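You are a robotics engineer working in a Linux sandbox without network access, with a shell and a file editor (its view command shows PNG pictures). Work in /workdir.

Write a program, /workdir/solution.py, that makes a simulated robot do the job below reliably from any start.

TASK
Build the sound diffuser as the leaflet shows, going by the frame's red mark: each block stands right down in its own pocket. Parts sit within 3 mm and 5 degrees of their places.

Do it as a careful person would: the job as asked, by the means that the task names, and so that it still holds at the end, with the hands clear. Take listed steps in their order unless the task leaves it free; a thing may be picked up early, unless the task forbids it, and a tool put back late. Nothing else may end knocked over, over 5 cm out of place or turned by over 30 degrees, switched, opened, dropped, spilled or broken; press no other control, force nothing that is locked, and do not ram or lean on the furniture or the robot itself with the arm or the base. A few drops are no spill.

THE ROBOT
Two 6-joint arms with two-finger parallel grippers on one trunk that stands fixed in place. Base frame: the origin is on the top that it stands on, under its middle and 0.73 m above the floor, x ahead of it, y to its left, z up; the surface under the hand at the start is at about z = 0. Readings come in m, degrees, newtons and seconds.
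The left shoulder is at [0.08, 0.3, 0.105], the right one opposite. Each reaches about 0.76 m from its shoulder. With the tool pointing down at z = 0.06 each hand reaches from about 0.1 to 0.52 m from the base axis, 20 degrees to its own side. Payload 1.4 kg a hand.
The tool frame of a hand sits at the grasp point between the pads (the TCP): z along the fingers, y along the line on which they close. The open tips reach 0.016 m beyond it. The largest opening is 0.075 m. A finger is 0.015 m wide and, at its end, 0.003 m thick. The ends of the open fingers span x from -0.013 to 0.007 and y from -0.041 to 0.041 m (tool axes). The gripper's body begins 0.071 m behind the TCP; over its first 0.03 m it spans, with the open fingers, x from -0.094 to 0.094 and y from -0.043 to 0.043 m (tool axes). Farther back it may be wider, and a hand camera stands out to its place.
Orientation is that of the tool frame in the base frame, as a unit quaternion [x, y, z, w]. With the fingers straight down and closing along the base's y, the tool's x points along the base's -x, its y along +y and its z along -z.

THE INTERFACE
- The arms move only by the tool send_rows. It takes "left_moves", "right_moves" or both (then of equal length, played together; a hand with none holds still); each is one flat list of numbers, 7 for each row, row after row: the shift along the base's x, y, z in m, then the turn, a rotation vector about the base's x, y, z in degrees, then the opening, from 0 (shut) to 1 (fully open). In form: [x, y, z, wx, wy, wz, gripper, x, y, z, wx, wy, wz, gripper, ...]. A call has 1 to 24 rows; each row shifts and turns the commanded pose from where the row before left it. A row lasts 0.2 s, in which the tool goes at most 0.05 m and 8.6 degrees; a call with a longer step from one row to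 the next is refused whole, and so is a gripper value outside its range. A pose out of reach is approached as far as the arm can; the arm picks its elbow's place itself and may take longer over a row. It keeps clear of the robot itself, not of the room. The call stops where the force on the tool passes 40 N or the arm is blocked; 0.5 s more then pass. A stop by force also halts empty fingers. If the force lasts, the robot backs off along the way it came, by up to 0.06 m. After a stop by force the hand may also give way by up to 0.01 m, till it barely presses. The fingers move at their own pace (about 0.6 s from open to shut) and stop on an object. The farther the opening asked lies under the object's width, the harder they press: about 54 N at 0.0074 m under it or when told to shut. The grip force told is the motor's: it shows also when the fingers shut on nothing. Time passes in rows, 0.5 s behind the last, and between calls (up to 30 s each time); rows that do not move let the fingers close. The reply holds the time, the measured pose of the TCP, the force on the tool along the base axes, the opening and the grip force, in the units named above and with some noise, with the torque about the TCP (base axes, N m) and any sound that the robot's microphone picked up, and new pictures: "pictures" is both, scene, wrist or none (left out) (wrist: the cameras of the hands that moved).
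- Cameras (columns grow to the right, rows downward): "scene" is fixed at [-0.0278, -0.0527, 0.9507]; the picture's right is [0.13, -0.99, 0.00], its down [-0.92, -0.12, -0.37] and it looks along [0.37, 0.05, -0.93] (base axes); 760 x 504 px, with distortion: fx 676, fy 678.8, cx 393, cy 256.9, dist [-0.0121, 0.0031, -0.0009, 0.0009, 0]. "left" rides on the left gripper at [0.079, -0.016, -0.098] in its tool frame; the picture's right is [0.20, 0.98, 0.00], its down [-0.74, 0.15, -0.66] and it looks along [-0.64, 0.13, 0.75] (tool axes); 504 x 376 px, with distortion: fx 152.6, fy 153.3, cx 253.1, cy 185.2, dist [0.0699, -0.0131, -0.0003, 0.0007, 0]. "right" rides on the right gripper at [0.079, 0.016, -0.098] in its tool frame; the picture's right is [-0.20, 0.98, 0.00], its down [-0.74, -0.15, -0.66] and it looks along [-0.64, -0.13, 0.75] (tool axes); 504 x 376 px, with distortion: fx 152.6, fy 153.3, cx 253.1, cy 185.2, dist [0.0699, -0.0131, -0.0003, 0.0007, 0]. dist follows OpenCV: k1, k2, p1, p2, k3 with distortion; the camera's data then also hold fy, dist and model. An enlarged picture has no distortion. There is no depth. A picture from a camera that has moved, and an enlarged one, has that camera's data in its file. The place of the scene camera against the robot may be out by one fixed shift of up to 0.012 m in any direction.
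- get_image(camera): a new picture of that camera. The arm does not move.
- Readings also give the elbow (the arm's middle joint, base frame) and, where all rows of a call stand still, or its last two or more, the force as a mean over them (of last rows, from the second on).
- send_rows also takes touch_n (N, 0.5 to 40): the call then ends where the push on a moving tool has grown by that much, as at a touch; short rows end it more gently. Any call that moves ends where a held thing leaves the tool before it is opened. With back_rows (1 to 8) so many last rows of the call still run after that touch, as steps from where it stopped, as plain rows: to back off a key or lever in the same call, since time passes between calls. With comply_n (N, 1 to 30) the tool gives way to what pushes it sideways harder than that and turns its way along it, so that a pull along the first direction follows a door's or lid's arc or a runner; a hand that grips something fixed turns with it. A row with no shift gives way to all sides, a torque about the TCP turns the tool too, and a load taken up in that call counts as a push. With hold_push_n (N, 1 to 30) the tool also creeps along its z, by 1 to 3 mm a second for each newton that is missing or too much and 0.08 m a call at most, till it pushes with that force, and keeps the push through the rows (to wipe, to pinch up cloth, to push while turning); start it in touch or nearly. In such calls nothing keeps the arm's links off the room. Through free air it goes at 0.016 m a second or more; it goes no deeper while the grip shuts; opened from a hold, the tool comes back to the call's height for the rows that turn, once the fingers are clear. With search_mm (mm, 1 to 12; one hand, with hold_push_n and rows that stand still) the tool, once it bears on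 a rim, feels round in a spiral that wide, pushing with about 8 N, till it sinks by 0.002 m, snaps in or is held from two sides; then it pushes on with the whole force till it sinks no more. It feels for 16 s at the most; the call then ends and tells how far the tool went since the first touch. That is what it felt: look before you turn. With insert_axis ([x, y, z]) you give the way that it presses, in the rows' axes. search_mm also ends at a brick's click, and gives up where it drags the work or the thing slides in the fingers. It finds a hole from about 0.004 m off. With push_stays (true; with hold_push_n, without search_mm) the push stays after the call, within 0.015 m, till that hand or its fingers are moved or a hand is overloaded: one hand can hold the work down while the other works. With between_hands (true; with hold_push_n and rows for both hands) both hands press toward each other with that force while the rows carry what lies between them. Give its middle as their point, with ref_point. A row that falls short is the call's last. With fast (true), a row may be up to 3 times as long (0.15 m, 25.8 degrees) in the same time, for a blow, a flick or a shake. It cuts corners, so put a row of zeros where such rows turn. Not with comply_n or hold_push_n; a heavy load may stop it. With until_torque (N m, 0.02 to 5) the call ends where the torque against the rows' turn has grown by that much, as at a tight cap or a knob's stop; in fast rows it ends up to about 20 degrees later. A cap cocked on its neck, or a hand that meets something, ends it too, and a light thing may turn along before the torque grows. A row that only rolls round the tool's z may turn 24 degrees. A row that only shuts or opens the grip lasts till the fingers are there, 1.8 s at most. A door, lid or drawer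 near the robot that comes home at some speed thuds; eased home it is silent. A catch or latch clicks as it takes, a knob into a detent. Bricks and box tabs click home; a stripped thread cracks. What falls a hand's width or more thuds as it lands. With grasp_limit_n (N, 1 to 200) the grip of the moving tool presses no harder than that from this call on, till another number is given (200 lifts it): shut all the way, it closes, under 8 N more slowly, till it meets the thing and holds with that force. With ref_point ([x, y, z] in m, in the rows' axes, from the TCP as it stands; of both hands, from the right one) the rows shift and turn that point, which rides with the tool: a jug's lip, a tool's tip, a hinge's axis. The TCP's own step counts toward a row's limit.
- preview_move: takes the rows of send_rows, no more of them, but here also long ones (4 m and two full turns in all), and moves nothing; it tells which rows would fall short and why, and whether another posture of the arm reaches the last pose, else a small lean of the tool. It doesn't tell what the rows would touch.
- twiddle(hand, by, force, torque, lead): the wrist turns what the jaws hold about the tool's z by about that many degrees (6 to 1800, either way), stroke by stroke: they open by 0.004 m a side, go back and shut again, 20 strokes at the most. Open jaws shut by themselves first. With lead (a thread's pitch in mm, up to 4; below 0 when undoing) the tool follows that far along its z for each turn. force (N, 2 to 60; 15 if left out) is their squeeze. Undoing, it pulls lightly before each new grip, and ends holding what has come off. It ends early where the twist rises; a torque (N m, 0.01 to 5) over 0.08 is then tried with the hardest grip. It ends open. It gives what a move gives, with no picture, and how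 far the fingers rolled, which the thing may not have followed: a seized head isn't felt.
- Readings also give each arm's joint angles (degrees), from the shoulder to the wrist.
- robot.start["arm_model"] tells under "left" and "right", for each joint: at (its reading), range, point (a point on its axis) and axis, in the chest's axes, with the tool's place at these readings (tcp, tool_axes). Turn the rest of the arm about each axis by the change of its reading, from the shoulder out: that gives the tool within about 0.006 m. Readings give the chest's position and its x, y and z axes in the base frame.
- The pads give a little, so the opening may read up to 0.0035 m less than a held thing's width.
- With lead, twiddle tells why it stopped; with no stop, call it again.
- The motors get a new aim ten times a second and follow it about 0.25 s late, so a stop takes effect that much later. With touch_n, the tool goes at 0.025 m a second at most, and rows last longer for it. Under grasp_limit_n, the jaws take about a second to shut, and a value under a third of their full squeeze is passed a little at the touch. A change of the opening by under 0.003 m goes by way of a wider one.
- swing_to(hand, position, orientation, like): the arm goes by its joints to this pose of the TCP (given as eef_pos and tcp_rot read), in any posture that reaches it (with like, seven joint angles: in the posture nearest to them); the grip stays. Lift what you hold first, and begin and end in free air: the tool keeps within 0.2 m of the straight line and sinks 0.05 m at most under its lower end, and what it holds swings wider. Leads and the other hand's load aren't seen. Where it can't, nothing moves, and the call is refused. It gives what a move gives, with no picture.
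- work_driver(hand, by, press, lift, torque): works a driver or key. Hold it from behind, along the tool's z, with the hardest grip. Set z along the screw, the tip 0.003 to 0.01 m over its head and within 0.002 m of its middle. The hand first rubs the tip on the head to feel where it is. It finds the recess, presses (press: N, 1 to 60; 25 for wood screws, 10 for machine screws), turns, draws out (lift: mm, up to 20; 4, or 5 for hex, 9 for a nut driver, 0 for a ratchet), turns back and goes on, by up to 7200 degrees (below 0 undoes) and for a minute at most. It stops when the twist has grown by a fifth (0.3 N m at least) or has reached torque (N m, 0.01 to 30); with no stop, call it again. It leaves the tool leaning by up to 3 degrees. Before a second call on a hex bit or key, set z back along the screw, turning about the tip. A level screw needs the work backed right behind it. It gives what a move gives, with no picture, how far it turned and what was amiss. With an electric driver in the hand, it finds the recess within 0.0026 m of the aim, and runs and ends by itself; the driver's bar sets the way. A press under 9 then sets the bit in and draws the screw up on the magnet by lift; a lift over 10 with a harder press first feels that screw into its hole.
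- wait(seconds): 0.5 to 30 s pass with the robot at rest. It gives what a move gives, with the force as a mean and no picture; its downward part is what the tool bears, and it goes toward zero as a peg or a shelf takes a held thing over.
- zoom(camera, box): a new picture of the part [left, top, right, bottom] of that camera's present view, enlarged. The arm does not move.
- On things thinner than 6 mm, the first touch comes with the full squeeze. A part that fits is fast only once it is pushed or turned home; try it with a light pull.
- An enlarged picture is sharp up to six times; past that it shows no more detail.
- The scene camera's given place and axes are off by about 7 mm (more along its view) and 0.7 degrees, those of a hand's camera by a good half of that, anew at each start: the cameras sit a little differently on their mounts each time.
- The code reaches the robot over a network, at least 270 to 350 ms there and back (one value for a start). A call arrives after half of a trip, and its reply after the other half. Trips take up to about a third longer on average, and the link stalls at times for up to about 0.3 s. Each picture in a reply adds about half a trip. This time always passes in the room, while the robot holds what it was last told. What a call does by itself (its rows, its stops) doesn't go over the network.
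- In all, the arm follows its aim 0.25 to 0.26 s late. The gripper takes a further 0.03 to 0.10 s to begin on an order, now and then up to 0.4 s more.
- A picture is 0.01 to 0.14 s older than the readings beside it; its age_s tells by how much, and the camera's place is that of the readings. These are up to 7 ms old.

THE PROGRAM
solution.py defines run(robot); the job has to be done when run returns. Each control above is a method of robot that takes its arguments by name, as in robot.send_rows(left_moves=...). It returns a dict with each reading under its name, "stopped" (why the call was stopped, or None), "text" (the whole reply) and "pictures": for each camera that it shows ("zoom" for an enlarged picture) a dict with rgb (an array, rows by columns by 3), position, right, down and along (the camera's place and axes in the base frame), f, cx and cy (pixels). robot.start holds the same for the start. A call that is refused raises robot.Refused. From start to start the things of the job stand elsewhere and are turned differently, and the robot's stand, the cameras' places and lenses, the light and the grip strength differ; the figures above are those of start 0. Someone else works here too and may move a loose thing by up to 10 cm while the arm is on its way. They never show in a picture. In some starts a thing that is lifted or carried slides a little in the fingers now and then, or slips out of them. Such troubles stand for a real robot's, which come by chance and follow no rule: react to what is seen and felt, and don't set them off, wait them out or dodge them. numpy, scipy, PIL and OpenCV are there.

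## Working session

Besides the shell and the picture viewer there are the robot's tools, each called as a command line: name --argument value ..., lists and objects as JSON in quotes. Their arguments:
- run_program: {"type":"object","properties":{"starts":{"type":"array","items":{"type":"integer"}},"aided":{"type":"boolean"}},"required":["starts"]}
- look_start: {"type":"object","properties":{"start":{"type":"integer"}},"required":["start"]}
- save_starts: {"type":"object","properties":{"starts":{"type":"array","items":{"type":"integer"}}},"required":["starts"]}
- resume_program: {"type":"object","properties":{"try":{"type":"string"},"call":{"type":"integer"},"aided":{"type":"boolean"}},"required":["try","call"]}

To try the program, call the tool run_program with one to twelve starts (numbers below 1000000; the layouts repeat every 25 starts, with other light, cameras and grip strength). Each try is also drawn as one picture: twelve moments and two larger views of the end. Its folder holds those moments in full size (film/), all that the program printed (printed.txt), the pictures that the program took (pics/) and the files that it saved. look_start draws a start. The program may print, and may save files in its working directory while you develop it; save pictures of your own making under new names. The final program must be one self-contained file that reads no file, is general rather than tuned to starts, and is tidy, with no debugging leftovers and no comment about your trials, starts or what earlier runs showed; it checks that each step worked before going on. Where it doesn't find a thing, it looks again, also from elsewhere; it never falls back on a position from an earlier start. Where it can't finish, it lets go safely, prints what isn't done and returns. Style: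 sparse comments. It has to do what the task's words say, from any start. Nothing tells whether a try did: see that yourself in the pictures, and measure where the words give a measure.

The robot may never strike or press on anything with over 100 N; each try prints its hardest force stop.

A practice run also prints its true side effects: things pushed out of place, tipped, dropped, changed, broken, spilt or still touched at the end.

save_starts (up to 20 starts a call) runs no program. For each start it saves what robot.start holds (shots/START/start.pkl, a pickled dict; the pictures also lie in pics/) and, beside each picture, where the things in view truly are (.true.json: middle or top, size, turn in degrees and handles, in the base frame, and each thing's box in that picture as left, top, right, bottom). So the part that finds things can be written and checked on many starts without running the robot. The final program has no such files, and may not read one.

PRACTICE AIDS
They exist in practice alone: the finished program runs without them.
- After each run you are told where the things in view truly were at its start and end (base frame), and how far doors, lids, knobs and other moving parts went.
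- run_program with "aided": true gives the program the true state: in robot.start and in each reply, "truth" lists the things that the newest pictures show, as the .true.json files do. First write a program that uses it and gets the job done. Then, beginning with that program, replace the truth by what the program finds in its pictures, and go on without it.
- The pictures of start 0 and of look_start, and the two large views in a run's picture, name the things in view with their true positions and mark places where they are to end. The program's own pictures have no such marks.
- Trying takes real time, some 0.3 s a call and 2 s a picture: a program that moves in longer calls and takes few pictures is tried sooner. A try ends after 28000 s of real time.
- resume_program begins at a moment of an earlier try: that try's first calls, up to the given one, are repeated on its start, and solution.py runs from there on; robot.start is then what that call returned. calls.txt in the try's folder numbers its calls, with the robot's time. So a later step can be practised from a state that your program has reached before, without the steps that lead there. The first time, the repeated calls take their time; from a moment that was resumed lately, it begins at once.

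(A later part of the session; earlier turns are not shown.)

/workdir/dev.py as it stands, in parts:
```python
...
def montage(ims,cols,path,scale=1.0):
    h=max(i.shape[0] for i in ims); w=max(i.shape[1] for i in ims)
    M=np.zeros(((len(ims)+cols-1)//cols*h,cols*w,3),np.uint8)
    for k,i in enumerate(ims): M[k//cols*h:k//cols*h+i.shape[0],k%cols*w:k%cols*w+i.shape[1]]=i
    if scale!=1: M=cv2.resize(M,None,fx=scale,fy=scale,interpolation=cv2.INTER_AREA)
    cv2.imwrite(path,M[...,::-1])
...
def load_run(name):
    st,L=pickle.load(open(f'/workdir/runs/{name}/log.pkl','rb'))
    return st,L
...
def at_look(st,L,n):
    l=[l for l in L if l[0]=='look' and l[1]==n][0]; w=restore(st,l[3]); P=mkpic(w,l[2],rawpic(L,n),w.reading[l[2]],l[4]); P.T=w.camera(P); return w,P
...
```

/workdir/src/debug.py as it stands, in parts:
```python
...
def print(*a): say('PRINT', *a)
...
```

```bash
cd /workdir && cat src/debug.py dev.py build.sh; ls runs; ls runs/011_start5; ls runs/011_start5/film | head -20
```

```text
# ---- dev only
import pickle as _pk, time as _tm, traceback as _tb, copy as _cp
_LOG = []; _TXT = []; _run = run; _print = print
def print(*a): say('PRINT', *a)
def say(*a): _TXT.append(' '.join(str(x) for x in a))
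def _r(v, k=1000, n=1): return np.round(np.asarray(v) * k, n).tolist()
def _wrap(cls, name, after=None, before=None):
    f = getattr(cls, name)
    def g(self, *a, **k):
        if before: before(self, *a, **k)
        try: r = f(self, *a, **k)
        except Trouble as e:
            if not getattr(e, 'said', 0): say('!! Trouble in', name, e); e.said = 1
            raise
        if after: after(self, r, *a, **k)
        return r
    setattr(cls, name, g)
class _Spy:
    def __init__(s, r): s.r = r; s.start = r.start; s.Refused = r.Refused; s.n = 0; s.truth = None; s.time = 0
    def __getattr__(s, name):
        def f(**k):
            r = getattr(s.r, name)(**k); s.n += 1; s.time = r.get('time', s.time)
            if r.get('truth'): s.truth = r['truth']
            d = {a: b for a, b in r.items() if a != 'pictures'}
            for c, p in (r.get('pictures') or {}).items():
                d['pic'] = dict(p, rgb=cv2.imencode('.jpg', np.ascontiguousarray(p['rgb']), [cv2.IMWRITE_JPEG_QUALITY, 97, cv2.IMWRITE_JPEG_SAMPLING_FACTOR, cv2.IMWRITE_JPEG_SAMPLING_FACTOR_444])[1])
            _LOG.append(('call', s.n, name, k, d))
            return r
        return f
def _name(w, t): return 'frame' if t is w.frame else 'fingers' if t.kind == FINGERS else f'b{w.blocks.index(t)}'
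def _snap(w): return dict(x=w.x.copy(), P=w.P.astype('f4'), things=[(t.T, 'frame' if t.parent is w.frame else t.parent, t.known, t.pocket) for t in [w.frame] + w.blocks], leaflets=list(w.leaflets), zones=list(w.zones), reading=dict(w.reading), sightings=dict(w.sightings))
_S = {}
def _b_sight(w, pic, t, *a, **k): _S['rel'] = inv(w.camera(pic)) @ w.pose(t)
def _a_sight(w, r, pic, t, *a, **k):
    C = w.camera(pic); T = w.pose(t); B = C @ _S['rel']
    if r is False or t.parent in HANDS or t is w.frame or (r and (t.score < .6 or apart(T, B)[0] > .0025)): say('      see', _name(w, t), r, round(t.score, 2), _r(T[:3, 3] - B[:3, 3]), _r(rotvec(T[:3, :3] @ B[:3, :3].T), 1 / RAD))
_wrap(World, 'sight', _a_sight, _b_sight)
def _foot(w):
    for b in w.blocks:
        if b.known and b.parent in HANDS and w.frame.known:
            T = inv(w.pose(w.frame)) @ w.pose(b); p = apply(T, [0, 0, -np.sign(T[2, 2]) * LENGTHS[b.kind] / 2])
            if np.abs(p[:2]).max() < .1: return f'foot {_r([wrap(p[0] - PITCH / 2, PITCH), wrap(p[1] - PITCH / 2, PITCH), p[2] - FLOOR], n=2)} tilt {_r(T[:2, 2], 1 / RAD)} yaw {wrap(yaw_of(T), math.pi / 2) / RAD:.1f}'
    return ''
def _a_send(a, r, hand, poses, **k):
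    kin = a.world.kin[hand]; qa = kin.inverse(poses[-1])
    _LOG.append(('send', a.robot.n, hand, qa, a.q(hand), r))
    say(f'  #{a.robot.n} t{a.robot.time:.0f}', hand[0], len(poses), k or '', (r or '')[:90], a.reply['text'][:400] if 'search_mm' in k or (r and 'changed by as much' not in r) else '', 'tcp', _r(a.world.tool(hand)[:3, 3], n=0), 'miss', _r(a.world.reading[hand][:3, 3] - poses[-1][:3, 3]), 'F', a.reply[hand + '_ft_force'], 'gap', a.gap(hand), _foot(a.world))
_wrap(Arms, 'send', _a_send)
def _a_look(a, r, hand, pts):
    _LOG.append(('look', a.robot.n, hand, _snap(a.world), a.gap(hand))); say(f'  #{a.robot.n} look', hand[0], 'f', round(r.f), 'drift', _r(a.world.reading[hand][:3, 3] - read_pose(a.reply, hand)[:3, 3]))
_wrap(Arms, 'look', _a_look)
def _b_pick(j, hand, s, *a):
    _LOG.append(('pick', j.arms.robot.n, hand, _snap(j.world)))
    say('PICK', hand, _name(j.world, s.anchor), _r(s.pose(j.world)[:3, 3], n=0), 'lean', round(math.degrees(math.atan2(s.hold[0, 2], -s.hold[2, 2]))), 'q', _r(s.q, 1 / RAD, 0), 'cost', round(s.cost, 1), f'cpu {_tm.process_time():.0f}')
_wrap(Job, 'pick', None, _b_pick)
_wrap(Job, 'place', None, lambda j, hand, s, *a: say('PLACE', s.pocket or _r(s.pose(j.world)[:3, 3], n=0), 'q', _r(s.q, 1 / RAD, 0), 'cost', round(s.cost, 1)))
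_wrap(Job, 'sight_load', lambda j, r, hand, *a: say('    =>', _foot(j.world), 'held', _r(j.world.local(j.world.load(hand))[:3, 3])))
def _a_seated(j, r, b):
    T = inv(pocket_pose(*b.pocket)) @ j.world.local(b); say('SEATED', _name(j.world, b), r, _r(T[:3, 3]), _r(T[:2, 2], 1 / RAD))
_wrap(Job, 'seated', _a_seated)
def _b_detour(j, blocks):
    _LOG.append(('detour', j.arms.robot.n, None, _snap(j.world), j.spots, j.bare)); say('DETOUR', [(_name(j.world, b), _r(j.world.pose(b)[:3, 3], n=0)) for b in blocks])
_wrap(Job, 'detour', lambda j, r, *a: say('   detour', r and _name(j.world, r[1].anchor)), _b_detour)
_wrap(Lookout, 'search', None, lambda j, pics, near=None, *a: say('SEARCH', near))
_wrap(Lookout, 'find_frame', None, lambda j, *a: say('FIND FRAME', a))
_wrap(World, 'forget', None, lambda w, t: say('FORGET', _name(w, t), _r(w.pose(t)[:3, 3], n=0)))
_wrap(Lookout, 'find_blocks', lambda j, r, *a, **k: say('FOUND', sum(b.known for b in j.world.blocks), 'leaflets', [_r(T[:2, 3], n=0) for T in j.world.leaflets]))
_wrap(Lookout, 'travel')
_init = Lookout.__init__
def _i(s, r): _init(s, r); _S['job'] = s
Lookout.__init__ = _i
def run(robot):
    spy = _Spy(robot); t = _tm.time()
    try: _run(spy)
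    except Exception: say(_tb.format_exc()); _print(_tb.format_exc()[-400:])
    w = _S['job'].world
    _LOG.append(('end', spy.n, None, _snap(w)))
    _print('seated', sum(bool(b.pocket) for b in w.blocks), 'calls', spy.n, 'sim', spy.time, 'real', round(_tm.time() - t), 'cpu', round(_tm.process_time()), 'troubles', [l[6:50] for l in _TXT if l.startswith('PRINT')][:8])
    open('log.txt', 'w').write('\n'.join(_TXT) + '\n')
    _pk.dump((robot.start, _LOG), open('log.pkl', 'wb'))
# dev: everything but the job
import pickle, json, time, glob, sys
for _f in ('kin','model','see','world','find','plan','move','job'): exec(compile(open(f'/workdir/src/{_f}.py').read(),_f,'exec'))
np.set_printoptions(precision=3,suppress=True,linewidth=220)
KN={'short block':0,'medium block':1,'long block':2,'extra long block':3,'diffuser frame':4}
def bodies_of(things):
    return [(KN[t['name']],pose(turns(Z,(t['yaw']+90)*RAD),[*t['centre'][:2],0 if 'frame' in t['name'] else t['centre'][2]])) for t in things if t['name'] in KN]
def montage(ims,cols,path,scale=1.0):
    h=max(i.shape[0] for i in ims); w=max(i.shape[1] for i in ims)
    M=np.zeros(((len(ims)+cols-1)//cols*h,cols*w,3),np.uint8)
    for k,i in enumerate(ims): M[k//cols*h:k//cols*h+i.shape[0],k%cols*w:k%cols*w+i.shape[1]]=i
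    if scale!=1: M=cv2.resize(M,None,fx=scale,fy=scale,interpolation=cv2.INTER_AREA)
    cv2.imwrite(path,M[...,::-1])
def draw(P,bodies,z=1,mask=True):
    im=cv2.resize(P.rgb,None,fx=z,fy=z,interpolation=cv2.INTER_CUBIC)
    if mask: cv2.drawContours(im,cv2.findContours(cv2.resize(P.usable.astype('u1'),None,fx=z,fy=z),cv2.RETR_LIST,cv2.CHAIN_APPROX_NONE)[0],-1,(255,0,255),1)
    sol=[(FINE[k].boxes,T) for k,T in bodies]
    for k,T in bodies:
        pts=apply(T,FINE[k].at); px,d=P.project(pts[P.unhidden(pts,sol)])
        for u in px[(d>.02)&(np.abs(px).max(1)<2000)]: cv2.circle(im,tuple(int(v) for v in ((u+.5)*z-.5)*16),10,(0,255,0) if k<5 else (0,0,255),-1,cv2.LINE_AA,4)
    return im
def mkpic(w,h,p,reading,gap):
    return Picture(p,h,w.tint[h]) if h=='scene' else Picture(p,h,w.tint[h],reading,inv(w.mounted(h)),gap)
def load_run(name):
    st,L=pickle.load(open(f'/workdir/runs/{name}/log.pkl','rb'))
    return st,L
def restore(st,snap):
    w=World(st); w.x=snap['x'].copy(); w.P=snap['P'].astype(float); w.P=(w.P+w.P.T)/2; w.leaflets=snap['leaflets']; w.zones=snap['zones']; w.reading=dict(snap['reading']); w.sightings=dict(snap['sightings'])
    for t,(T,par,known,pocket) in zip([w.frame]+w.blocks,snap['things']):
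        t.T,t.parent,t.known,t.pocket=T,w.frame if par=='frame' else par,known,pocket
    return w
def rawpic(L,n):
    p=dict([l for l in L if l[0]=='call' and l[1]==n][0][4]['pic']); p['rgb']=cv2.imdecode(p['rgb'],1); return p
def at_look(st,L,n):
    l=[l for l in L if l[0]=='look' and l[1]==n][0]; w=restore(st,l[3]); P=mkpic(w,l[2],rawpic(L,n),w.reading[l[2]],l[4]); P.T=w.camera(P); return w,P
def bodies(w): return [(t.kind,w.pose(t)) for t in w.things()]
def truth0(st,L):
    tr={}
    for t in st.get('truth') or []: tr[(t['name'],*np.round(t['centre'],2))]=t
    for l in L:
        if l[0]=='pick': break
        if l[0]=='call':
            for t in l[4].get('truth') or []: tr[(t['name'],*np.round(t['centre'],2))]=t
    return bodies_of(tr.values())
#!/bin/bash
cd /workdir
cat src/{kin,model,see,world,find,plan,move,job}.py > solution.py
[ "$1" = final ] || cat src/debug.py >> solution.py
python3 -c "import ast;ast.parse(open('/workdir/solution.py').read())" && wc -l solution.py
002_start1
004_start0
005_start3
006_start5
006_start6
007_start0
007_start12
007_start18
007_start20
007_start3
007_start34
007_start40
007_start7
008_start2
009_start5
010_start5
011_start10
011_start4
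011_start5
011_start8
calls.txt
film
film.png
log.pkl
log.txt
pics
printed.txt
solution.py
00_0s.png
01_32s.png
02_76s.png
03_138s.png
04_215s.png
05_371s.png
06_589s.png
07_823s.png
08_1095s.png
09_1288s.png
10_1505s.png
11_1702s.png
```

```bash
cd /workdir && for s in 5 4 8 10; do echo == $s; wc -l runs/011_start$s/log.txt; grep -E "^(PICK|PLACE|SEATED|PRINT|DETOUR|SEARCH|FORGET|FIND)" runs/011_start$s/log.txt | cut -c1-130 | head -60; done
```

```text
== 5
1831 runs/011_start5/log.txt
FIND FRAME ()
SEARCH None
PICK right b1 [170.0, 91.0, 15.0] lean 0 q [74.0, 43.0, 68.0, 70.0, -4.0, -6.0] cost 0.2 cpu 14
PLACE (1, 3) q [45.0, 35.0, 76.0, 69.0, -3.0, -44.0] cost 1.7
SEATED b1 False [0.9, 0.5, -4.5] [0.3, -1.8]
FORGET b1 [352.0, -43.0, 31.0]
PRINT short block: the block is not where it was put
SEARCH [ 0.35161434 -0.04279648  0.03094695]
PICK right b0 [114.0, -88.0, 15.0] lean 0 q [75.0, 1.0, 125.0, 54.0, -4.0, 1.0] cost 0.2 cpu 54
PLACE (1, 3) q [38.0, 35.0, 76.0, 70.0, -3.0, 39.0] cost 1.7
PRINT short block: the block does not go in
PLACE (3, 2) q [59.0, 29.0, 85.0, 67.0, -4.0, -29.0] cost 2.6
PRINT short block: the block does not go in
PLACE [130.0, -1.0, 15.0] q [78.0, 19.0, 104.0, 58.0, -3.0, -11.0] cost 0.0
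PICK left b2 [457.0, 289.0, 14.0] lean 10 q [-1.0, 28.0, 91.0, 52.0, 2.0, 15.0] cost 1.5 cpu 63
FORGET b2 [457.0, 289.0, 14.0]
PRINT short block: a block is not where it was
SEARCH [0.45670133 0.28940577 0.01407037]
PICK left b3 [397.0, 203.0, 15.0] lean 20 q [-18.0, 11.0, 114.0, 38.0, -12.0, -32.0] cost 2.7 cpu 65
PLACE (0, 1) q [-38.0, 24.0, 91.0, 49.0, -13.0, -37.0] cost 1.1
SEATED b3 False [2.4, 0.8, -3.5] [-1.6, 0.2]
FORGET b3 [399.0, 51.0, 32.0]
PRINT short block: the block is not where it was put
SEARCH [0.39914886 0.0510305  0.03182148]
PICK left b0 [130.0, -1.0, 15.0] lean 0 q [-79.0, 18.0, 105.0, 57.0, -1.0, 12.0] cost 0.2 cpu 80
PLACE (3, 2) q [-59.0, 26.0, 89.0, 65.0, -0.0, 30.0] cost 1.7
SEATED b0 False [0.3, 0.1, -3.2] [0.4, 0.1]
FORGET b0 [258.0, 3.0, 33.0]
PRINT short block: the block is not where it was put
SEARCH [0.25772124 0.0031421  0.03258833]
SEARCH [0.25772124 0.0031421  0.03258833]
PICK left b2 [455.0, 288.0, 15.0] lean 20 q [0.0, 19.0, 104.0, 39.0, 5.0, 16.0] cost 2.1 cpu 122
FORGET b2 [456.0, 288.0, 15.0]
PRINT short block: a block is not where it was
SEARCH [0.45554067 0.2881921  0.01511343]
PICK left b3 [398.0, 51.0, 32.0] lean 0 q [-33.0, 40.0, 68.0, 72.0, -1.0, -34.0] cost 3.6 cpu 124
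PLACE (2, 0) q [-35.0, 17.0, 101.0, 62.0, -1.0, -36.0] cost 0.3
SEATED b3 False [1.0, 0.6, -4.5] [-1.8, 0.3]
FORGET b3 [304.0, 97.0, 31.0]
PRINT short block: the block is not where it was put
SEARCH [0.30428143 0.09691304 0.03112466]
PICK left b3 [303.0, 98.0, 33.0] lean 0 q [-45.0, 16.0, 103.0, 61.0, -1.0, 44.0] cost 3.3 cpu 135
PLACE (0, 1) q [-40.0, 39.0, 68.0, 73.0, -1.0, 49.0] cost 0.3
SEATED b3 True [-0.7, 1.1, -0.4] [0.0, -0.1]
PICK left b2 [457.0, 289.0, 15.0] lean 0 q [-2.0, 37.0, 77.0, 66.0, -1.0, 15.0] cost 2.2 cpu 138
PLACE (3, 2) q [-59.0, 26.0, 89.0, 65.0, -0.0, 30.0] cost 1.7
PRINT short block: the block does not go in
PLACE [130.0, -1.0, 15.0] q [-78.0, 13.0, 112.0, 49.0, 1.0, 11.0] cost 0.0
PICK left b2 [130.0, -1.0, 15.0] lean 10 q [-77.0, 9.0, 115.0, 46.0, 1.0, 11.0] cost 0.0 cpu 143
PLACE (1, 3) q [-50.0, 39.0, 67.0, 66.0, 6.0, 39.0] cost 2.1
PRINT short block: the block does not go in
PLACE [130.0, -1.0, 15.0] q [-79.0, 10.0, 114.0, 57.0, 8.0, 100.0] cost 0.0
PICK left b2 [130.0, -2.0, 15.0] lean 10 q [-77.0, 9.0, 115.0, 46.0, 1.0, 11.0] cost 0.0 cpu 148
PLACE (3, 2) q [-57.0, 18.0, 100.0, 54.0, 5.0, 32.0] cost 2.1
PRINT short block: the block does not go in
PLACE [130.0, -1.0, 15.0] q [-77.0, 2.0, 124.0, 36.0, 3.0, 13.0] cost 0.0
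PICK right b2 [130.0, 0.0, 15.0] lean 0 q [78.0, 20.0, 103.0, 58.0, -3.0, -12.0] cost 0.2 cpu 153
PLACE (1, 3) q [45.0, 34.0, 77.0, 69.0, -3.0, -44.0] cost 1.7
PRINT short block: the block does not go in
PLACE (3, 2) q [52.0, 29.0, 85.0, 67.0, -3.0, 56.0] cost 2.3
== 4
1188 runs/011_start4/log.txt
FIND FRAME ()
SEARCH None
PICK right b1 [165.0, -229.0, 15.0] lean 0 q [47.0, -25.0, 145.0, 59.0, 1.0, -51.0] cost 0.2 cpu 15
PLACE (0, 1) q [41.0, 41.0, 66.0, 73.0, 1.0, -48.0] cost 1.7
SEATED b1 True [-0.5, -1.1, -0.3] [-0.0, 0.0]
PICK right b2 [103.0, 27.0, 15.0] lean 0 q [75.0, 14.0, 110.0, 55.0, 1.0, 103.0] cost 0.2 cpu 17
PLACE (2, 0) q [47.0, 32.0, 80.0, 68.0, 1.0, 48.0] cost 1.7
SEATED b2 False [2.5, -0.6, -5.2] [-2.5, 0.1]
FORGET b2 [298.0, -2.0, 30.0]
PRINT short block: the block is not where it was put
SEARCH [ 0.29771485 -0.00199453  0.03047308]
PICK left b0 [491.0, 184.0, 15.0] lean 0 q [-15.0, 51.0, 52.0, 74.0, 2.0, -5.0] cost 3.7 cpu 21
PLACE (2, 0) q [-56.0, 32.0, 79.0, 66.0, 2.0, 36.0] cost 0.3
PRINT short block: the block has slid in the fingers
PLACE (2, 0) q [-49.0, 29.0, 82.0, 64.0, -0.0, -47.0] cost 0
PRINT short block: the block has slid in the fingers
PLACE [130.0, -15.0, 15.0] q [-80.0, 21.0, 99.0, 56.0, 2.0, 13.0] cost 0.0
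PICK left b0 [130.0, -14.0, 15.0] lean 0 q [-80.0, 21.0, 99.0, 55.0, 2.0, 13.0] cost 0.2 cpu 23
PLACE (3, 2) q [-67.0, 49.0, 51.0, 76.0, 2.0, 25.0] cost 1.7
SEATED b0 True [0.2, 0.6, -2.7] [0.3, -0.5]
DETOUR [('b2', [382.0, 49.0, 21.0]), ('b3', [383.0, 85.0, 14.0])]
PICK left b15 [455.0, 80.0, 52.0] lean 10 q [-30.0, 40.0, 54.0, 72.0, 3.0, 10.0] cost 0.0 cpu 26
PLACE [130.0, -15.0, 52.0] q [-79.0, 9.0, 98.0, 59.0, 4.0, 13.0] cost 0.0
PRINT extra long block: the block has slid in the fingers
PLACE [130.0, -15.0, 52.0] q [-79.0, 0.0, 112.0, 45.0, 4.0, 13.0] cost 0.0
PRINT extra long block: the block has slid in the fingers
PLACE [130.0, -15.0, 52.0] q [-80.0, 11.0, 100.0, 67.0, 12.0, 102.0] cost 0.0
PRINT extra long block: the block has slid in the fingers
PLACE [130.0, -15.0, 52.0] q [-62.0, -5.0, 132.0, 27.0, 36.0, 53.0] cost 0.0
PRINT extra long block: the block has slid in the fingers
PLACE [130.0, -15.0, 52.0] q [-71.0, -23.0, 136.0, 25.0, 17.0, 20.0] cost 0.0
PRINT extra long block: the block has slid in the fingers
PLACE [130.0, -15.0, 52.0] q [-71.0, -18.0, 129.0, 33.0, 16.0, 22.0] cost 0.0
PRINT extra long block: the block has slid in the fingers
PLACE [130.0, -15.0, 52.0] q [-75.0, -9.0, 120.0, 40.0, 11.0, 20.0] cost 0.0
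PRINT extra long block: the block has slid in the fingers
PLACE [130.0, -15.0, 53.0] q [-77.0, -2.0, 114.0, 43.0, 8.0, 19.0] cost 0.0
PRINT extra long block: the block has slid in the fingers
PLACE [130.0, -15.0, 53.0] q [-79.0, 5.0, 107.0, 50.0, 6.0, 19.0] cost 0.0
PRINT extra long block: the block does not reach the table
PLACE [130.0, -15.0, 53.0] q [-79.0, 9.0, 102.0, 55.0, 5.0, 20.0] cost 0.0
PRINT extra long block: the block does not reach the table
PLACE [130.0, -15.0, 52.0] q [-76.0, 10.0, 102.0, 65.0, -5.0, -97.0] cost 0.0
PRINT extra long block: the block has slid in the fingers
PLACE [130.0, -15.0, 52.0] q [-79.0, 10.0, 102.0, 61.0, 13.0, 77.0] cost 0.0
PRINT extra long block: no clear way
PLACE [130.0, -15.0, 52.0] q [-78.0, 8.0, 105.0, 51.0, -0.0, -11.0] cost 0.0
PRINT extra long block: the block has slid in the fingers
PLACE [130.0, -15.0, 52.0] q [-73.0, 8.0, 103.0, 61.0, 23.0, 80.0] cost 0.0
PRINT extra long block: the block is not seen in the hand
PLACE [130.0, -15.0, 52.0] q [-80.0, -1.0, 114.0, 43.0, -4.0, -15.0] cost 0.0
PRINT extra long block: the block has slid in the fingers
PLACE [130.0, -15.0, 52.0] q [-77.0, -1.0, 115.0, 41.0, 7.0, 14.0] cost 0.0
PRINT extra long block: the block does not reach the table
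PLACE [130.0, -15.0, 52.0] q [-75.0, 8.0, 104.0, 59.0, 19.0, 75.0] cost 0.0
PRINT extra long block: the block has slid in the fingers
PLACE [130.0, -75.0, 52.0] q [-64.0, 21.0, 102.0, 50.0, 42.0, 88.0] cost 0.3
PRINT extra long block: the block is not seen in the hand
PLACE [130.0, -75.0, 52.0] q [-67.0, 5.0, 124.0, 20.0, 33.0, 48.0] cost 0.3
PRINT extra long block: the block is not seen in the hand
== 8
2152 runs/011_start8/log.txt
FIND FRAME ()
SEARCH None
PICK left b3 [89.0, -101.0, 15.0] lean 0 q [-80.0, 33.0, 83.0, 65.0, 1.0, -76.0] cost 0.2 cpu 15
PLACE (3, 2) q [-58.0, 42.0, 64.0, 75.0, 1.0, -58.0] cost 1.7
SEATED b3 False [0.9, 0.5, -3.7] [-1.5, 0.5]
FORGET b3 [252.0, -79.0, 32.0]
PRINT short block: the block is not where it was put
SEARCH [ 0.25233712 -0.07881691  0.03168383]
SEARCH [ 0.25233712 -0.07881691  0.03168383]
SEARCH [ 0.25233712 -0.07881691  0.03168383]
PICK right b1 [211.0, 98.0, 14.0] lean 0 q [75.0, 38.0, 74.0, 67.0, 2.0, -82.0] cost 0.2 cpu 95
PLACE (0, 1) q [43.0, 43.0, 62.0, 74.0, 2.0, -49.0] cost 1.7
SEATED b1 False [0.4, 1.2, -4.0] [-0.6, -1.5]
FORGET b1 [392.0, -35.0, 31.0]
PRINT short block: the block is not where it was put
SEARCH [ 0.39248425 -0.03472395  0.03145504]
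PICK left b0 [454.0, 198.0, 15.0] lean 20 q [-12.0, 29.0, 88.0, 55.0, 19.0, 65.0] cost 2.2 cpu 111
PLACE (1, 3) q [-55.0, 52.0, 45.0, 67.0, 12.0, 34.0] cost 1.1
SEATED b0 False [0.4, -1.5, -3.5] [0.7, 0.8]
FORGET b0 [344.0, -129.0, 32.0]
PRINT short block: the block is not where it was put
SEARCH [ 0.34405185 -0.12933909  0.03171769]
PICK right b0 [339.0, -133.0, 50.0] lean 0 q [34.0, 6.0, 111.0, 51.0, -6.0, -61.0] cost 0.2 cpu 119
PLACE (2, 0) q [57.0, 36.0, 72.0, 70.0, 2.0, -35.0] cost 1.7
PRINT short block: the block has slid in the fingers
PLACE [130.0, -12.0, 15.0] q [78.0, 2.0, 119.0, 44.0, 1.0, -17.0] cost 0.0
PICK right b0 [130.0, -13.0, 15.0] lean 0 q [79.0, 16.0, 106.0, 56.0, 2.0, -14.0] cost 0.2 cpu 121
PLACE (3, 2) q [55.0, 13.0, 106.0, 60.0, 2.0, -37.0] cost 1.7
PRINT short block: the block does not go in
PLACE (1, 3) q [29.0, 23.0, 93.0, 64.0, 2.0, 27.0] cost 1.4
SEATED b0 False [1.8, -0.8, -4.5] [-1.9, 0.1]
FORGET b0 [345.0, -128.0, 31.0]
PRINT short block: the block is not where it was put
SEARCH [ 0.345405   -0.12823003  0.03065476]
PICK right b1 [392.0, -35.0, 33.0] lean 0 q [37.0, 44.0, 59.0, 76.0, 2.0, 34.0] cost 3.2 cpu 136
PLACE (3, 2) q [45.0, 12.0, 106.0, 61.0, 2.0, 43.0] cost 0.3
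PRINT short block: the block does not go in
PLACE [130.0, -12.0, 15.0] q [79.0, 17.0, 104.0, 59.0, 2.0, -14.0] cost 0.0
PICK right b1 [130.0, -13.0, 15.0] lean 0 q [79.0, 16.0, 106.0, 56.0, 2.0, -14.0] cost 0.2 cpu 141
PLACE (0, 1) q [44.0, 43.0, 62.0, 75.0, 2.0, -49.0] cost 1.7
SEATED b1 False [0.7, 0.8, -3.9] [-0.2, -1.6]
FORGET b1 [393.0, -34.0, 31.0]
PRINT short block: the block is not where it was put
SEARCH [ 0.39283608 -0.033836    0.03131406]
PICK right b0 [344.0, -127.0, 33.0] lean 0 q [38.0, 19.0, 98.0, 62.0, 2.0, -53.0] cost 3.3 cpu 170
PLACE (2, 0) q [49.0, 34.0, 75.0, 70.0, 2.0, 47.0] cost 0.3
SEATED b0 False [2.1, -0.3, -5.7] [-2.9, -0.7]
FORGET b0 [303.0, 14.0, 30.0]
PRINT short block: the block is not where it was put
SEARCH [0.30255401 0.01353401 0.02985255]
PICK right b1 [393.0, -35.0, 32.0] lean 0 q [37.0, 44.0, 60.0, 75.0, 2.0, 35.0] cost 3.4 cpu 213
PLACE (2, 0) q [49.0, 34.0, 75.0, 70.0, 2.0, 48.0] cost 0.3
PRINT short block: the block does not go in
PLACE (0, 1) q [44.0, 43.0, 60.0, 76.0, 2.0, -48.0] cost 0.1
SEATED b1 False [0.6, 1.1, -4.2] [-0.6, -1.4]
FORGET b1 [393.0, -34.0, 31.0]
PRINT short block: the block is not where it was put
SEARCH [ 0.39256684 -0.03361059  0.03107356]
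PICK right b1 [393.0, -36.0, 33.0] lean 10 q [39.0, 35.0, 73.0, 63.0, 8.0, 36.0] cost 3.3 cpu 224
PLACE (1, 3) q [32.0, 14.0, 103.0, 54.0, 7.0, 30.0] cost 0.7
== 10
2249 runs/011_start10/log.txt
FIND FRAME ()
SEARCH None
PICK left b0 [388.0, 367.0, 15.0] lean 0 q [8.0, 23.0, 99.0, 58.0, -0.0, 37.0] cost 0.2 cpu 25
PLACE (0, 1) q [-43.0, 38.0, 71.0, 71.0, 0.0, 53.0] cost 1.7
SEATED b0 False [0.3, -0.8, -4.5] [0.3, 1.4]
FORGET b0 [384.0, 45.0, 31.0]
PRINT short block: the block is not where it was put
SEARCH [0.38381868 0.04458913 0.03103936]
PICK left b2 [100.0, 68.0, 15.0] lean 0 q [-80.0, 3.0, 122.0, 54.0, 1.0, -3.0] cost 0.2 cpu 32
PLACE (0, 1) q [-35.0, 40.0, 67.0, 73.0, 1.0, -30.0] cost 1.7
PRINT short block: the block does not go in
PLACE (3, 2) q [-61.0, 24.0, 91.0, 64.0, 2.0, 34.0] cost 1.4
SEATED b2 True [0.1, 1.1, -0.4] [0.0, -0.1]
PICK left b3 [186.0, -158.0, 15.0] lean 0 q [-70.0, 51.0, 51.0, 77.0, 1.0, -75.0] cost 0.2 cpu 38
PLACE (2, 0) q [-37.0, 16.0, 103.0, 61.0, 1.0, -31.0] cost 1.7
SEATED b3 False [1.2, 0.6, -4.9] [-2.0, 0.0]
FORGET b3 [294.0, 96.0, 31.0]
PRINT short block: the block is not where it was put
SEARCH [0.29386736 0.0962956  0.03056524]
PICK left b1 [383.0, 179.0, 15.0] lean 20 q [-21.0, 9.0, 117.0, 34.0, -3.0, -7.0] cost 0.4 cpu 44
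PLACE (1, 3) q [-54.0, 31.0, 80.0, 55.0, -15.0, -47.0] cost 2.5
SEATED b1 False [1.9, -0.1, -3.5] [-1.4, 0.3]
FORGET b1 [334.0, -46.0, 32.0]
PRINT short block: the block is not where it was put
SEARCH [ 0.33449634 -0.04608371  0.03208029]
SEARCH [ 0.33449634 -0.04608371  0.03208029]
SEARCH [ 0.33449634 -0.04608371  0.03208029]
PICK right b3 [383.0, 42.0, 45.0] lean 10 q [54.0, 44.0, 59.0, 68.0, 27.0, 57.0] cost 2.2 cpu 158
FORGET b0 [432.0, -57.0, 21.0]
PRINT short block: a block is not where it was
SEARCH [ 0.43159066 -0.05723607  0.02116669]
PICK right b0 [340.0, -47.0, 80.0] lean 10 q [39.0, 29.0, 74.0, 74.0, 1.0, 43.0] cost 0.0 cpu 161
PRINT short block: a block is not where it was
PICK right b0 [317.0, -44.0, 82.0] lean 10 q [44.0, 19.0, 87.0, 66.0, -12.0, -41.0] cost 0.0 cpu 162
PRINT short block: the grip has failed
PICK left b3 [387.0, 43.0, 45.0] lean 0 q [-36.0, 18.0, 98.0, 43.0, -2.0, -30.0] cost 2.3 cpu 163
PRINT short block: the grip has failed
PICK right b0 [328.0, -57.0, 82.0] lean 10 q [40.0, 19.0, 87.0, 66.0, 1.0, 42.0] cost 0.0 cpu 164
PRINT short block: the grip has failed
PICK right b3 [374.0, 38.0, 44.0] lean 10 q [55.0, 41.0, 64.0, 67.0, 26.0, 58.0] cost 2.3 cpu 165
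PLACE (2, 0) q [58.0, 45.0, 57.0, 73.0, 6.0, 61.0] cost 0.7
PRINT short block: the block has slid in the fingers
PLACE (0, 1) q [54.0, 36.0, 73.0, 57.0, 23.0, 55.0] cost 1.5
SEATED b3 False [-1.3, 0.9, 2.6] [-6.9, 3.2]
FORGET b3 [372.0, 39.0, 38.0]
PRINT short block: the block is not where it was put
SEARCH [0.37246143 0.03878754 0.03781924]
PICK right b0 [317.0, -35.0, 83.0] lean 10 q [44.0, 20.0, 86.0, 66.0, 2.0, 47.0] cost 0.0 cpu 175
PRINT short block: the grip has failed
PICK left b0 [307.0, -43.0, 84.0] lean 10 q [-55.0, 36.0, 61.0, 77.0, 7.0, 41.0] cost 0.1 cpu 176
FORGET b0 [318.0, -41.0, 84.0]
PRINT short block: a block is not where it was
SEARCH [ 0.3178232  -0.04102075  0.08418125]
PICK left b3 [374.0, 39.0, 33.0] lean 0 q [-44.0, 36.0, 73.0, 71.0, 0.0, 52.0] cost 3.3 cpu 219
PLACE (0, 1) q [-44.0, 37.0, 72.0, 72.0, 1.0, 52.0] cost 0.3
SEATED b3 False [0.8, -1.5, -5.3] [-2.0, 1.5]
FORGET b3 [375.0, 37.0, 30.0]
PRINT short block: the block is not where it was put
SEARCH [0.37450166 0.0373411  0.0299666 ]
PICK left b5 [151.0, 216.0, 28.0] lean 10 q [-47.0, -36.0, 144.0, 67.0, 10.0, 71.0] cost 0.0 cpu 256
```

View /workdir/runs/011_start8/film.png

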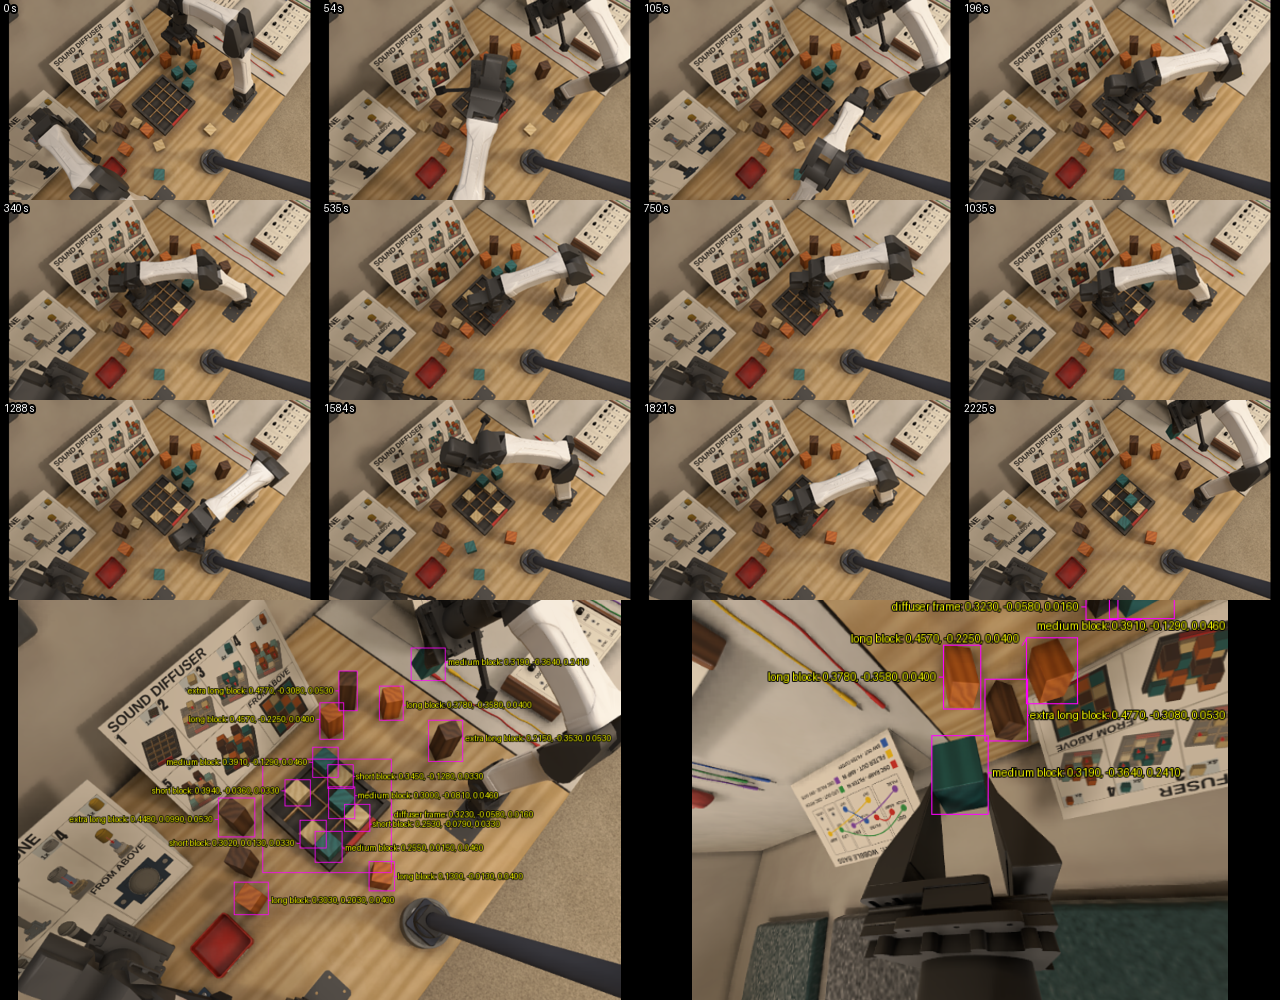

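```bash
cd /workdir && sed -n 1,100p runs/011_start8/log.txt | grep -v "see frame\|see fingers" | cut -c1-260 | sed -n 25,100p
```

```text
SEARCH None
      see b3 True 0.82 [2.4, -0.5, -1.0] [-0.1, -0.1, 0.3]
      see b8 True 0.79 [-0.1, 0.8, 2.5] [0.5, -0.4, 0.4]
      see b14 True 0.82 [-2.6, -1.2, -0.6] [0.0, -0.0, -6.2]
FOUND 16 leaflets [[528.0, -46.0], [463.0, 450.0]]
PICK left b3 [89.0, -101.0, 15.0] lean 0 q [-80.0, 33.0, 83.0, 65.0, 1.0, -76.0] cost 0.2 cpu 15
  #32 t99 l 23    tcp [85.0, -100.0, 95.0] miss [0.9, 0.4, 2.6] F [-0.2, 0.7, -0.7] gap 0.055 
  #33 look l f 292 drift [0.3, -0.1, -0.3]
      see b1 True 0.68 [-3.1, 2.0, 1.0] [0.3, 0.1, 0.8]
  #34 t101 l 4    tcp [85.0, -100.0, 63.0] miss [0.9, 0.1, 0.5] F [-0.1, -0.5, 0.6] gap 0.055 
  #35 look l f 618 drift [-0.0, -0.0, -0.2]
  #36 t103 l 3 {'touch_n': 12}   tcp [85.0, -101.0, 43.0] miss [0.2, -0.5, 0.5] F [0.7, -0.6, 1.8] gap 0.055 
  #37 t105 l 2 {'touch_n': 12}   tcp [84.0, -101.0, 31.0] miss [-0.1, -0.4, -1.2] F [1.6, -3.1, 0.1] gap 0.055 
  #38 t106 l 3    tcp [85.0, -100.0, 30.0] miss [0.5, 0.8, -1.5] F [-0.7, 0.1, 0.0] gap 0.0412 
PLACE (3, 2) q [-58.0, 42.0, 64.0, 75.0, 1.0, -58.0] cost 1.7
  #39 t109 l 11    tcp [249.0, -77.0, 88.0] miss [1.4, 1.9, 2.8] F [-3.9, 5.4, -2.2] gap 0.0412 foot [1.88, 2.07, 38.34] tilt [-0.1, -0.2] yaw -0.1
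  #40 look l f 417 drift [-0.2, -0.6, -0.1]
      see b3 True 0.84 [-0.1, -0.4, 1.0] [-0.1, -0.0, 0.2]
    => foot [2.1, 0.87, 39.17] tilt [-0.3, 0.2] yaw -0.1 held [-4.6, -0.3, 13.5]
  #41 t111 l 3    tcp [246.0, -78.0, 69.0] miss [-0.8, 0.7, -4.1] F [0.8, -1.5, 0.7] gap 0.0412 foot [-0.77, 0.84, 19.86] tilt [0.1, -0.2] yaw -0.2
  #42 t112 l 2    tcp [246.0, -79.0, 69.0] miss [-0.5, -0.0, 1.3] F [-0.9, 1.2, -0.8] gap 0.0412 foot [-0.56, 0.08, 20.26] tilt [0.1, -0.2] yaw 0.4
  #43 look l f 433 drift [0.1, -0.3, -0.4]
      see b3 True 0.86 [0.0, -0.0, -0.0] [-0.0, -0.0, -0.1]
      see b5 True 0.61 [-1.7, 2.7, 0.0] [-0.0, 0.1, -9.5]
    => foot [-0.36, 0.73, 20.93] tilt [-0.2, -0.2] yaw 0.6 held [-4.6, -0.3, 13.6]
  #44 t114 l 2    tcp [247.0, -79.0, 68.0] miss [0.3, -0.6, 1.3] F [1.2, -2.7, 0.2] gap 0.0412 foot [0.28, -0.66, 19.27] tilt [0.0, 0.2] yaw 0.1
  #45 t115 l 2    tcp [247.0, -80.0, 67.0] miss [0.1, -0.9, -0.4] F [-0.2, 0.7, -0.5] gap 0.0412 foot [0.11, -0.97, 17.56] tilt [0.0, 0.2] yaw -0.2
  #46 t116 l 2    tcp [246.0, -78.0, 63.0] miss [-0.3, 0.6, -2.5] F [-0.6, 1.8, -1.0] gap 0.0412 foot [-0.29, 0.68, 13.97] tilt [0.0, -0.0] yaw -0.1
  #47 t117 l 2    tcp [246.0, -80.0, 64.0] miss [-0.9, -0.8, 0.2] F [-0.3, 1.6, -1.8] gap 0.0412 foot [-0.88, -0.92, 15.14] tilt [0.0, 0.1] yaw -0.2
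  #48 t118 l 2    tcp [248.0, -79.0, 65.0] miss [0.9, -0.5, 0.4] F [0.4, 0.4, -0.1] gap 0.0412 foot [1.08, -0.42, 15.4] tilt [-0.3, -0.1] yaw 0.3
  #49 t120 l 3 {'touch_n': 8}   tcp [247.0, -78.0, 52.0] miss [-0.2, 1.1, 6.2] F [2.1, -2.0, 2.5] gap 0.0412 foot [-0.08, 0.8, 3.24] tilt [-0.3, 0.5] yaw 0.2
  #50 look l f 433 drift [0.2, 0.0, 0.1]
      see b3 True 0.87 [0.1, -0.0, -0.1] [-0.1, -0.0, -0.1]
      see b5 True 0.53 [2.0, -3.0, 0.1] [-0.0, 0.0, 9.5]
    => foot [-0.29, 0.6, 2.92] tilt [-0.2, 0.6] yaw 0.1 held [-4.7, -0.3, 13.7]
  #51 t138 l 3 {'hold_push_n': 10, 'search_mm': 4, 'insert_axis': [0, 0, -1]}  time: 138.0
left_eef_pos: [0.2494, -0.0784, 0.0521]
left_tcp_rot: [-0.006, 1.0, -0.006, -0.015]
left_ft_force: [1.8, -0.4, 10.4]
left_mean force: [0.47, 0.54, 8.55]
left_ft_torque: [0.25, -0.07, -0.16]
left_finger_gap: 0.0412
left_gripper_force: 57.2
left_joint angles: [57.6, 41.1, 0.0, 65.5, 73.6, 88.2, 58.3]
left_elbow: [0.1641, 0.1362, 0.3039]
right_eef_pos: [0.2939, -0.364, 0.2702]
right_tcp_r tcp [247.0, -78.0, 52.0] miss [0.5, -0.3, -0.6] F [1.8, -0.4, 10.4] gap 0.0412 foot [-0.27, 0.09, 2.31] tilt [0.8, 1.2] yaw 1.0
  #52 look l f 440 drift [0.1, -0.2, -0.5]
      see b3 True 0.87 [0.1, -0.0, -0.1] [-0.0, -0.0, -0.0]
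      see b5 True 0.53 [-0.1, 0.0, -0.0] [0.0, 0.0, -0.1]
    => foot [0.12, 0.16, 2.49] tilt [0.7, 1.3] yaw 0.9 held [-4.8, -0.3, 13.8]
  #53 t141 l 3    tcp [247.0, -78.0, 53.0] miss [-0.2, 0.6, 1.4] F [0.1, -0.1, 0.4] gap 0.049 foot [-0.25, 0.6, 3.83] tilt [1.0, 1.5] yaw 0.8
  #54 t143 l 7    tcp [250.0, -82.0, 79.0] miss [3.0, -4.2, -24.5] F [-0.8, 2.0, -1.3] gap 0.049 
  #55 look l f 359 drift [0.3, -0.1, -0.6]
      see b3 True 0.91 [0.9, 0.6, -3.6] [-0.6, -1.4, -0.2]
SEATED b3 False [0.9, 0.5, -3.7] [-1.5, 0.5]
FORGET b3 [252.0, -79.0, 32.0]
```

```bash
cd /workdir && cat > t30.py <<'EOF'
exec(open('dev.py').read())
st,L=load_run('011_start8')
for n in (33,35,40,43,50,52,55):
    c=[l for l in L if l[0]=='call' and l[1]==n][0]
    tr=c[4].get('truth')
    print(n, [ (t['name'],t['centre'],t.get('yaw'),t.get('size')) for t in tr if 'frame' in t['name'] or ('short' in t['name'] and t['centre'][0]<.27 and t['centre'][1]<0)])
print([t for t in tr if 'frame' in t['name']], [t for t in tr if 'short' in t['name']][0])
c=[l for l in L if l[0]=='call' and l[1]==51][0]; print(c[4]['text'][600:])
EOF
python3 t30.py
```

```text
33 [('diffuser frame', [0.322, -0.058, 0.016], -91.0, [0.207, 0.208, 0.032]), ('short block', [0.09, -0.101, 0.015], 86.0, [0.042, 0.042, 0.03])]
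35 [('diffuser frame', [0.322, -0.058, 0.016], -91.0, [0.207, 0.208, 0.032]), ('short block', [0.09, -0.101, 0.015], 86.0, [0.042, 0.042, 0.03])]
40 [('diffuser frame', [0.322, -0.058, 0.016], -91.0, [0.207, 0.208, 0.032]), ('short block', [0.253, -0.08, 0.075], 89.0, [0.042, 0.042, 0.03])]
43 [('diffuser frame', [0.322, -0.058, 0.016], -91.0, [0.207, 0.208, 0.032]), ('short block', [0.252, -0.08, 0.055], 89.0, [0.042, 0.042, 0.03])]
50 [('diffuser frame', [0.322, -0.058, 0.016], -91.0, [0.207, 0.208, 0.032]), ('short block', [0.252, -0.08, 0.038], 89.0, [0.042, 0.042, 0.03])]
52 [('diffuser frame', [0.322, -0.058, 0.016], -91.0, [0.207, 0.208, 0.032]), ('short block', [0.252, -0.08, 0.038], 90.0, [0.042, 0.042, 0.03])]
55 [('diffuser frame', [0.322, -0.058, 0.016], -91.0, [0.207, 0.208, 0.032]), ('short block', [0.252, -0.08, 0.033], 89.0, [0.042, 0.042, 0.03])]
[{'name': 'diffuser frame', 'centre': [0.322, -0.058, 0.016], 'size': [0.207, 0.208, 0.032], 'yaw': -91.0, 'tilt': 0, 'foot_top_z': [0.0, 0.033]}] {'name': 'short block', 'centre': [0.252, -0.08, 0.033], 'size': [0.042, 0.042, 0.03], 'yaw': 89.0, 'tilt': 0, 'foot_top_z': [0.018, 0.048]}
angles: [-15.5, -15.0, 0.0, 84.9, 80.3, 89.7, -0.1]
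right_elbow: [0.0131, -0.287, 0.36]
left joints allow a turn about the tool's z of: [180.0, -60.0]
the left tool went since the first touch: [0.0006, -0.0001, 0.0002]
chest position: [-0.0002, -0.0, 0.1051]
chest axes: [[1.0, 0.0, 0.0001], [0.0, 1.0, 0.0], [-0.0001, 0.0, 1.0]]
```

```bash
cd /workdir && cat > t30.py <<'EOF'
exec(open('dev.py').read())
st,L=load_run('011_start8')
for n in (49,51,53,54):
    c=[l for l in L if l[0]=='call' and l[1]==n][0]
    print(n,{k:(np.round(np.reshape(v,(-1,7)),4).tolist() if 'moves' in k else v) for k,v in c[3].items()}); print([l for l in c[4]['text'].split('\n') if not l.startswith(('right','chest'))], c[4]['stopped'])
ims=[]
for n in (43,50,52,55):
    w,P=at_look(st,L,n); ims.append(cv2.resize(P.rgb,None,fx=1.3,fy=1.3,interpolation=cv2.INTER_CUBIC)); print(P.rgb.shape)
montage(ims,2,'m.png')
EOF
python3 t30.py
```

```text
49 {'left_moves': [[-0.0006, 0.0002, -0.0092, -0.0623, 0.1432, -0.1207, 0.4], [-0.0006, 0.0002, -0.0092, -0.0623, 0.1432, -0.1207, 0.4]], 'touch_n': 8}
['time: 119.8', 'left_eef_pos: [0.2487, -0.0781, 0.0526]', 'left_tcp_rot: [0.002, 1.0, -0.001, -0.007]', 'left_ft_force: [2.1, -2.0, 2.5]', 'left_ft_torque: [0.08, -0.02, 0.0]', 'left_finger_gap: 0.0412', 'left_gripper_force: 57.2', 'left_joint angles: [58.1, 41.1, 0.0, 65.3, 73.9, 89.3, 57.9]', 'left_elbow: [0.162, 0.1359, 0.304]', "left joints allow a turn about the tool's z of: [180.0, -60.0]"] None
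51 {'left_moves': [[0.0, 0.0, 0.0, 0.0, 0.0, 0.0, 0.4], [0.0, 0.0, 0.0, 0.0, 0.0, 0.0, 0.4]], 'hold_push_n': 10, 'search_mm': 4, 'insert_axis': [0, 0, -1]}
['time: 138.0', 'left_eef_pos: [0.2494, -0.0784, 0.0521]', 'left_tcp_rot: [-0.006, 1.0, -0.006, -0.015]', 'left_ft_force: [1.8, -0.4, 10.4]', 'left_mean force: [0.47, 0.54, 8.55]', 'left_ft_torque: [0.25, -0.07, -0.16]', 'left_finger_gap: 0.0412', 'left_gripper_force: 57.2', 'left_joint angles: [57.6, 41.1, 0.0, 65.5, 73.6, 88.2, 58.3]', 'left_elbow: [0.1641, 0.1362, 0.3039]', "left joints allow a turn about the tool's z of: [180.0, -60.0]", 'the left tool went since the first touch: [0.0006, -0.0001, 0.0002]'] None
53 {'left_moves': [[0.0, 0.0, 0.0, 0.0, 0.0, 0.0, 0.6533], [0.0, 0.0, 0.0, 0.0, 0.0, 0.0, 0.6533]]}
['time: 140.8', 'left_eef_pos: [0.2493, -0.078, 0.053]', 'left_tcp_rot: [-0.005, 1.0, -0.007, -0.017]', 'left_ft_force: [0.1, -0.1, 0.4]', 'left_mean force: [0.23, -0.36, 0.43]', 'left_ft_torque: [0.03, -0.02, 0.01]', 'left_finger_gap: 0.049', 'left_gripper_force: 0.1', 'left_joint angles: [57.6, 41.0, 0.0, 65.6, 73.7, 88.0, 58.2]', 'left_elbow: [0.1639, 0.1372, 0.3041]', "left joints allow a turn about the tool's z of: [180.0, -60.0]"] None
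54 {'left_moves': [[0.0001, 0.0001, 0.01, 0.0, 0.0002, -0.0, 0.6533], [0.0001, 0.0001, 0.01, 0.0, 0.0002, -0.0, 0.6533], [0.0001, 0.0001, 0.01, 0.0, 0.0002, -0.0, 0.6533], [0.0001, 0.0001, 0.01, 0.0, 0.0002, -0.0, 0.6533], [0.0001, 0.0001, 0.01, 0.0, 0.0002, -0.0, 0.6533], [0.0, 0.0, 0.0, 0.0, 0.0, 0.0, 0.6533]]}
['time: 142.9', 'left_eef_pos: [0.2528, -0.0816, 0.0785]', 'left_tcp_rot: [-0.001, 1.0, -0.002, -0.014]', 'left_ft_force: [-0.8, 2.0, -1.3]', 'left_ft_torque: [-0.05, 0.06, -0.03]', 'left_finger_gap: 0.049', 'left_gripper_force: 0.1', 'left_joint angles: [57.6, 43.2, 0.0, 56.1, 81.4, 88.5, 57.8]', 'left_elbow: [0.1669, 0.131, 0.2979]', "left joints allow a turn about the tool's z of: [180.0, -60.0]"] None
(376, 504, 3)
(376, 504, 3)
(376, 504, 3)
(376, 504, 3)
```

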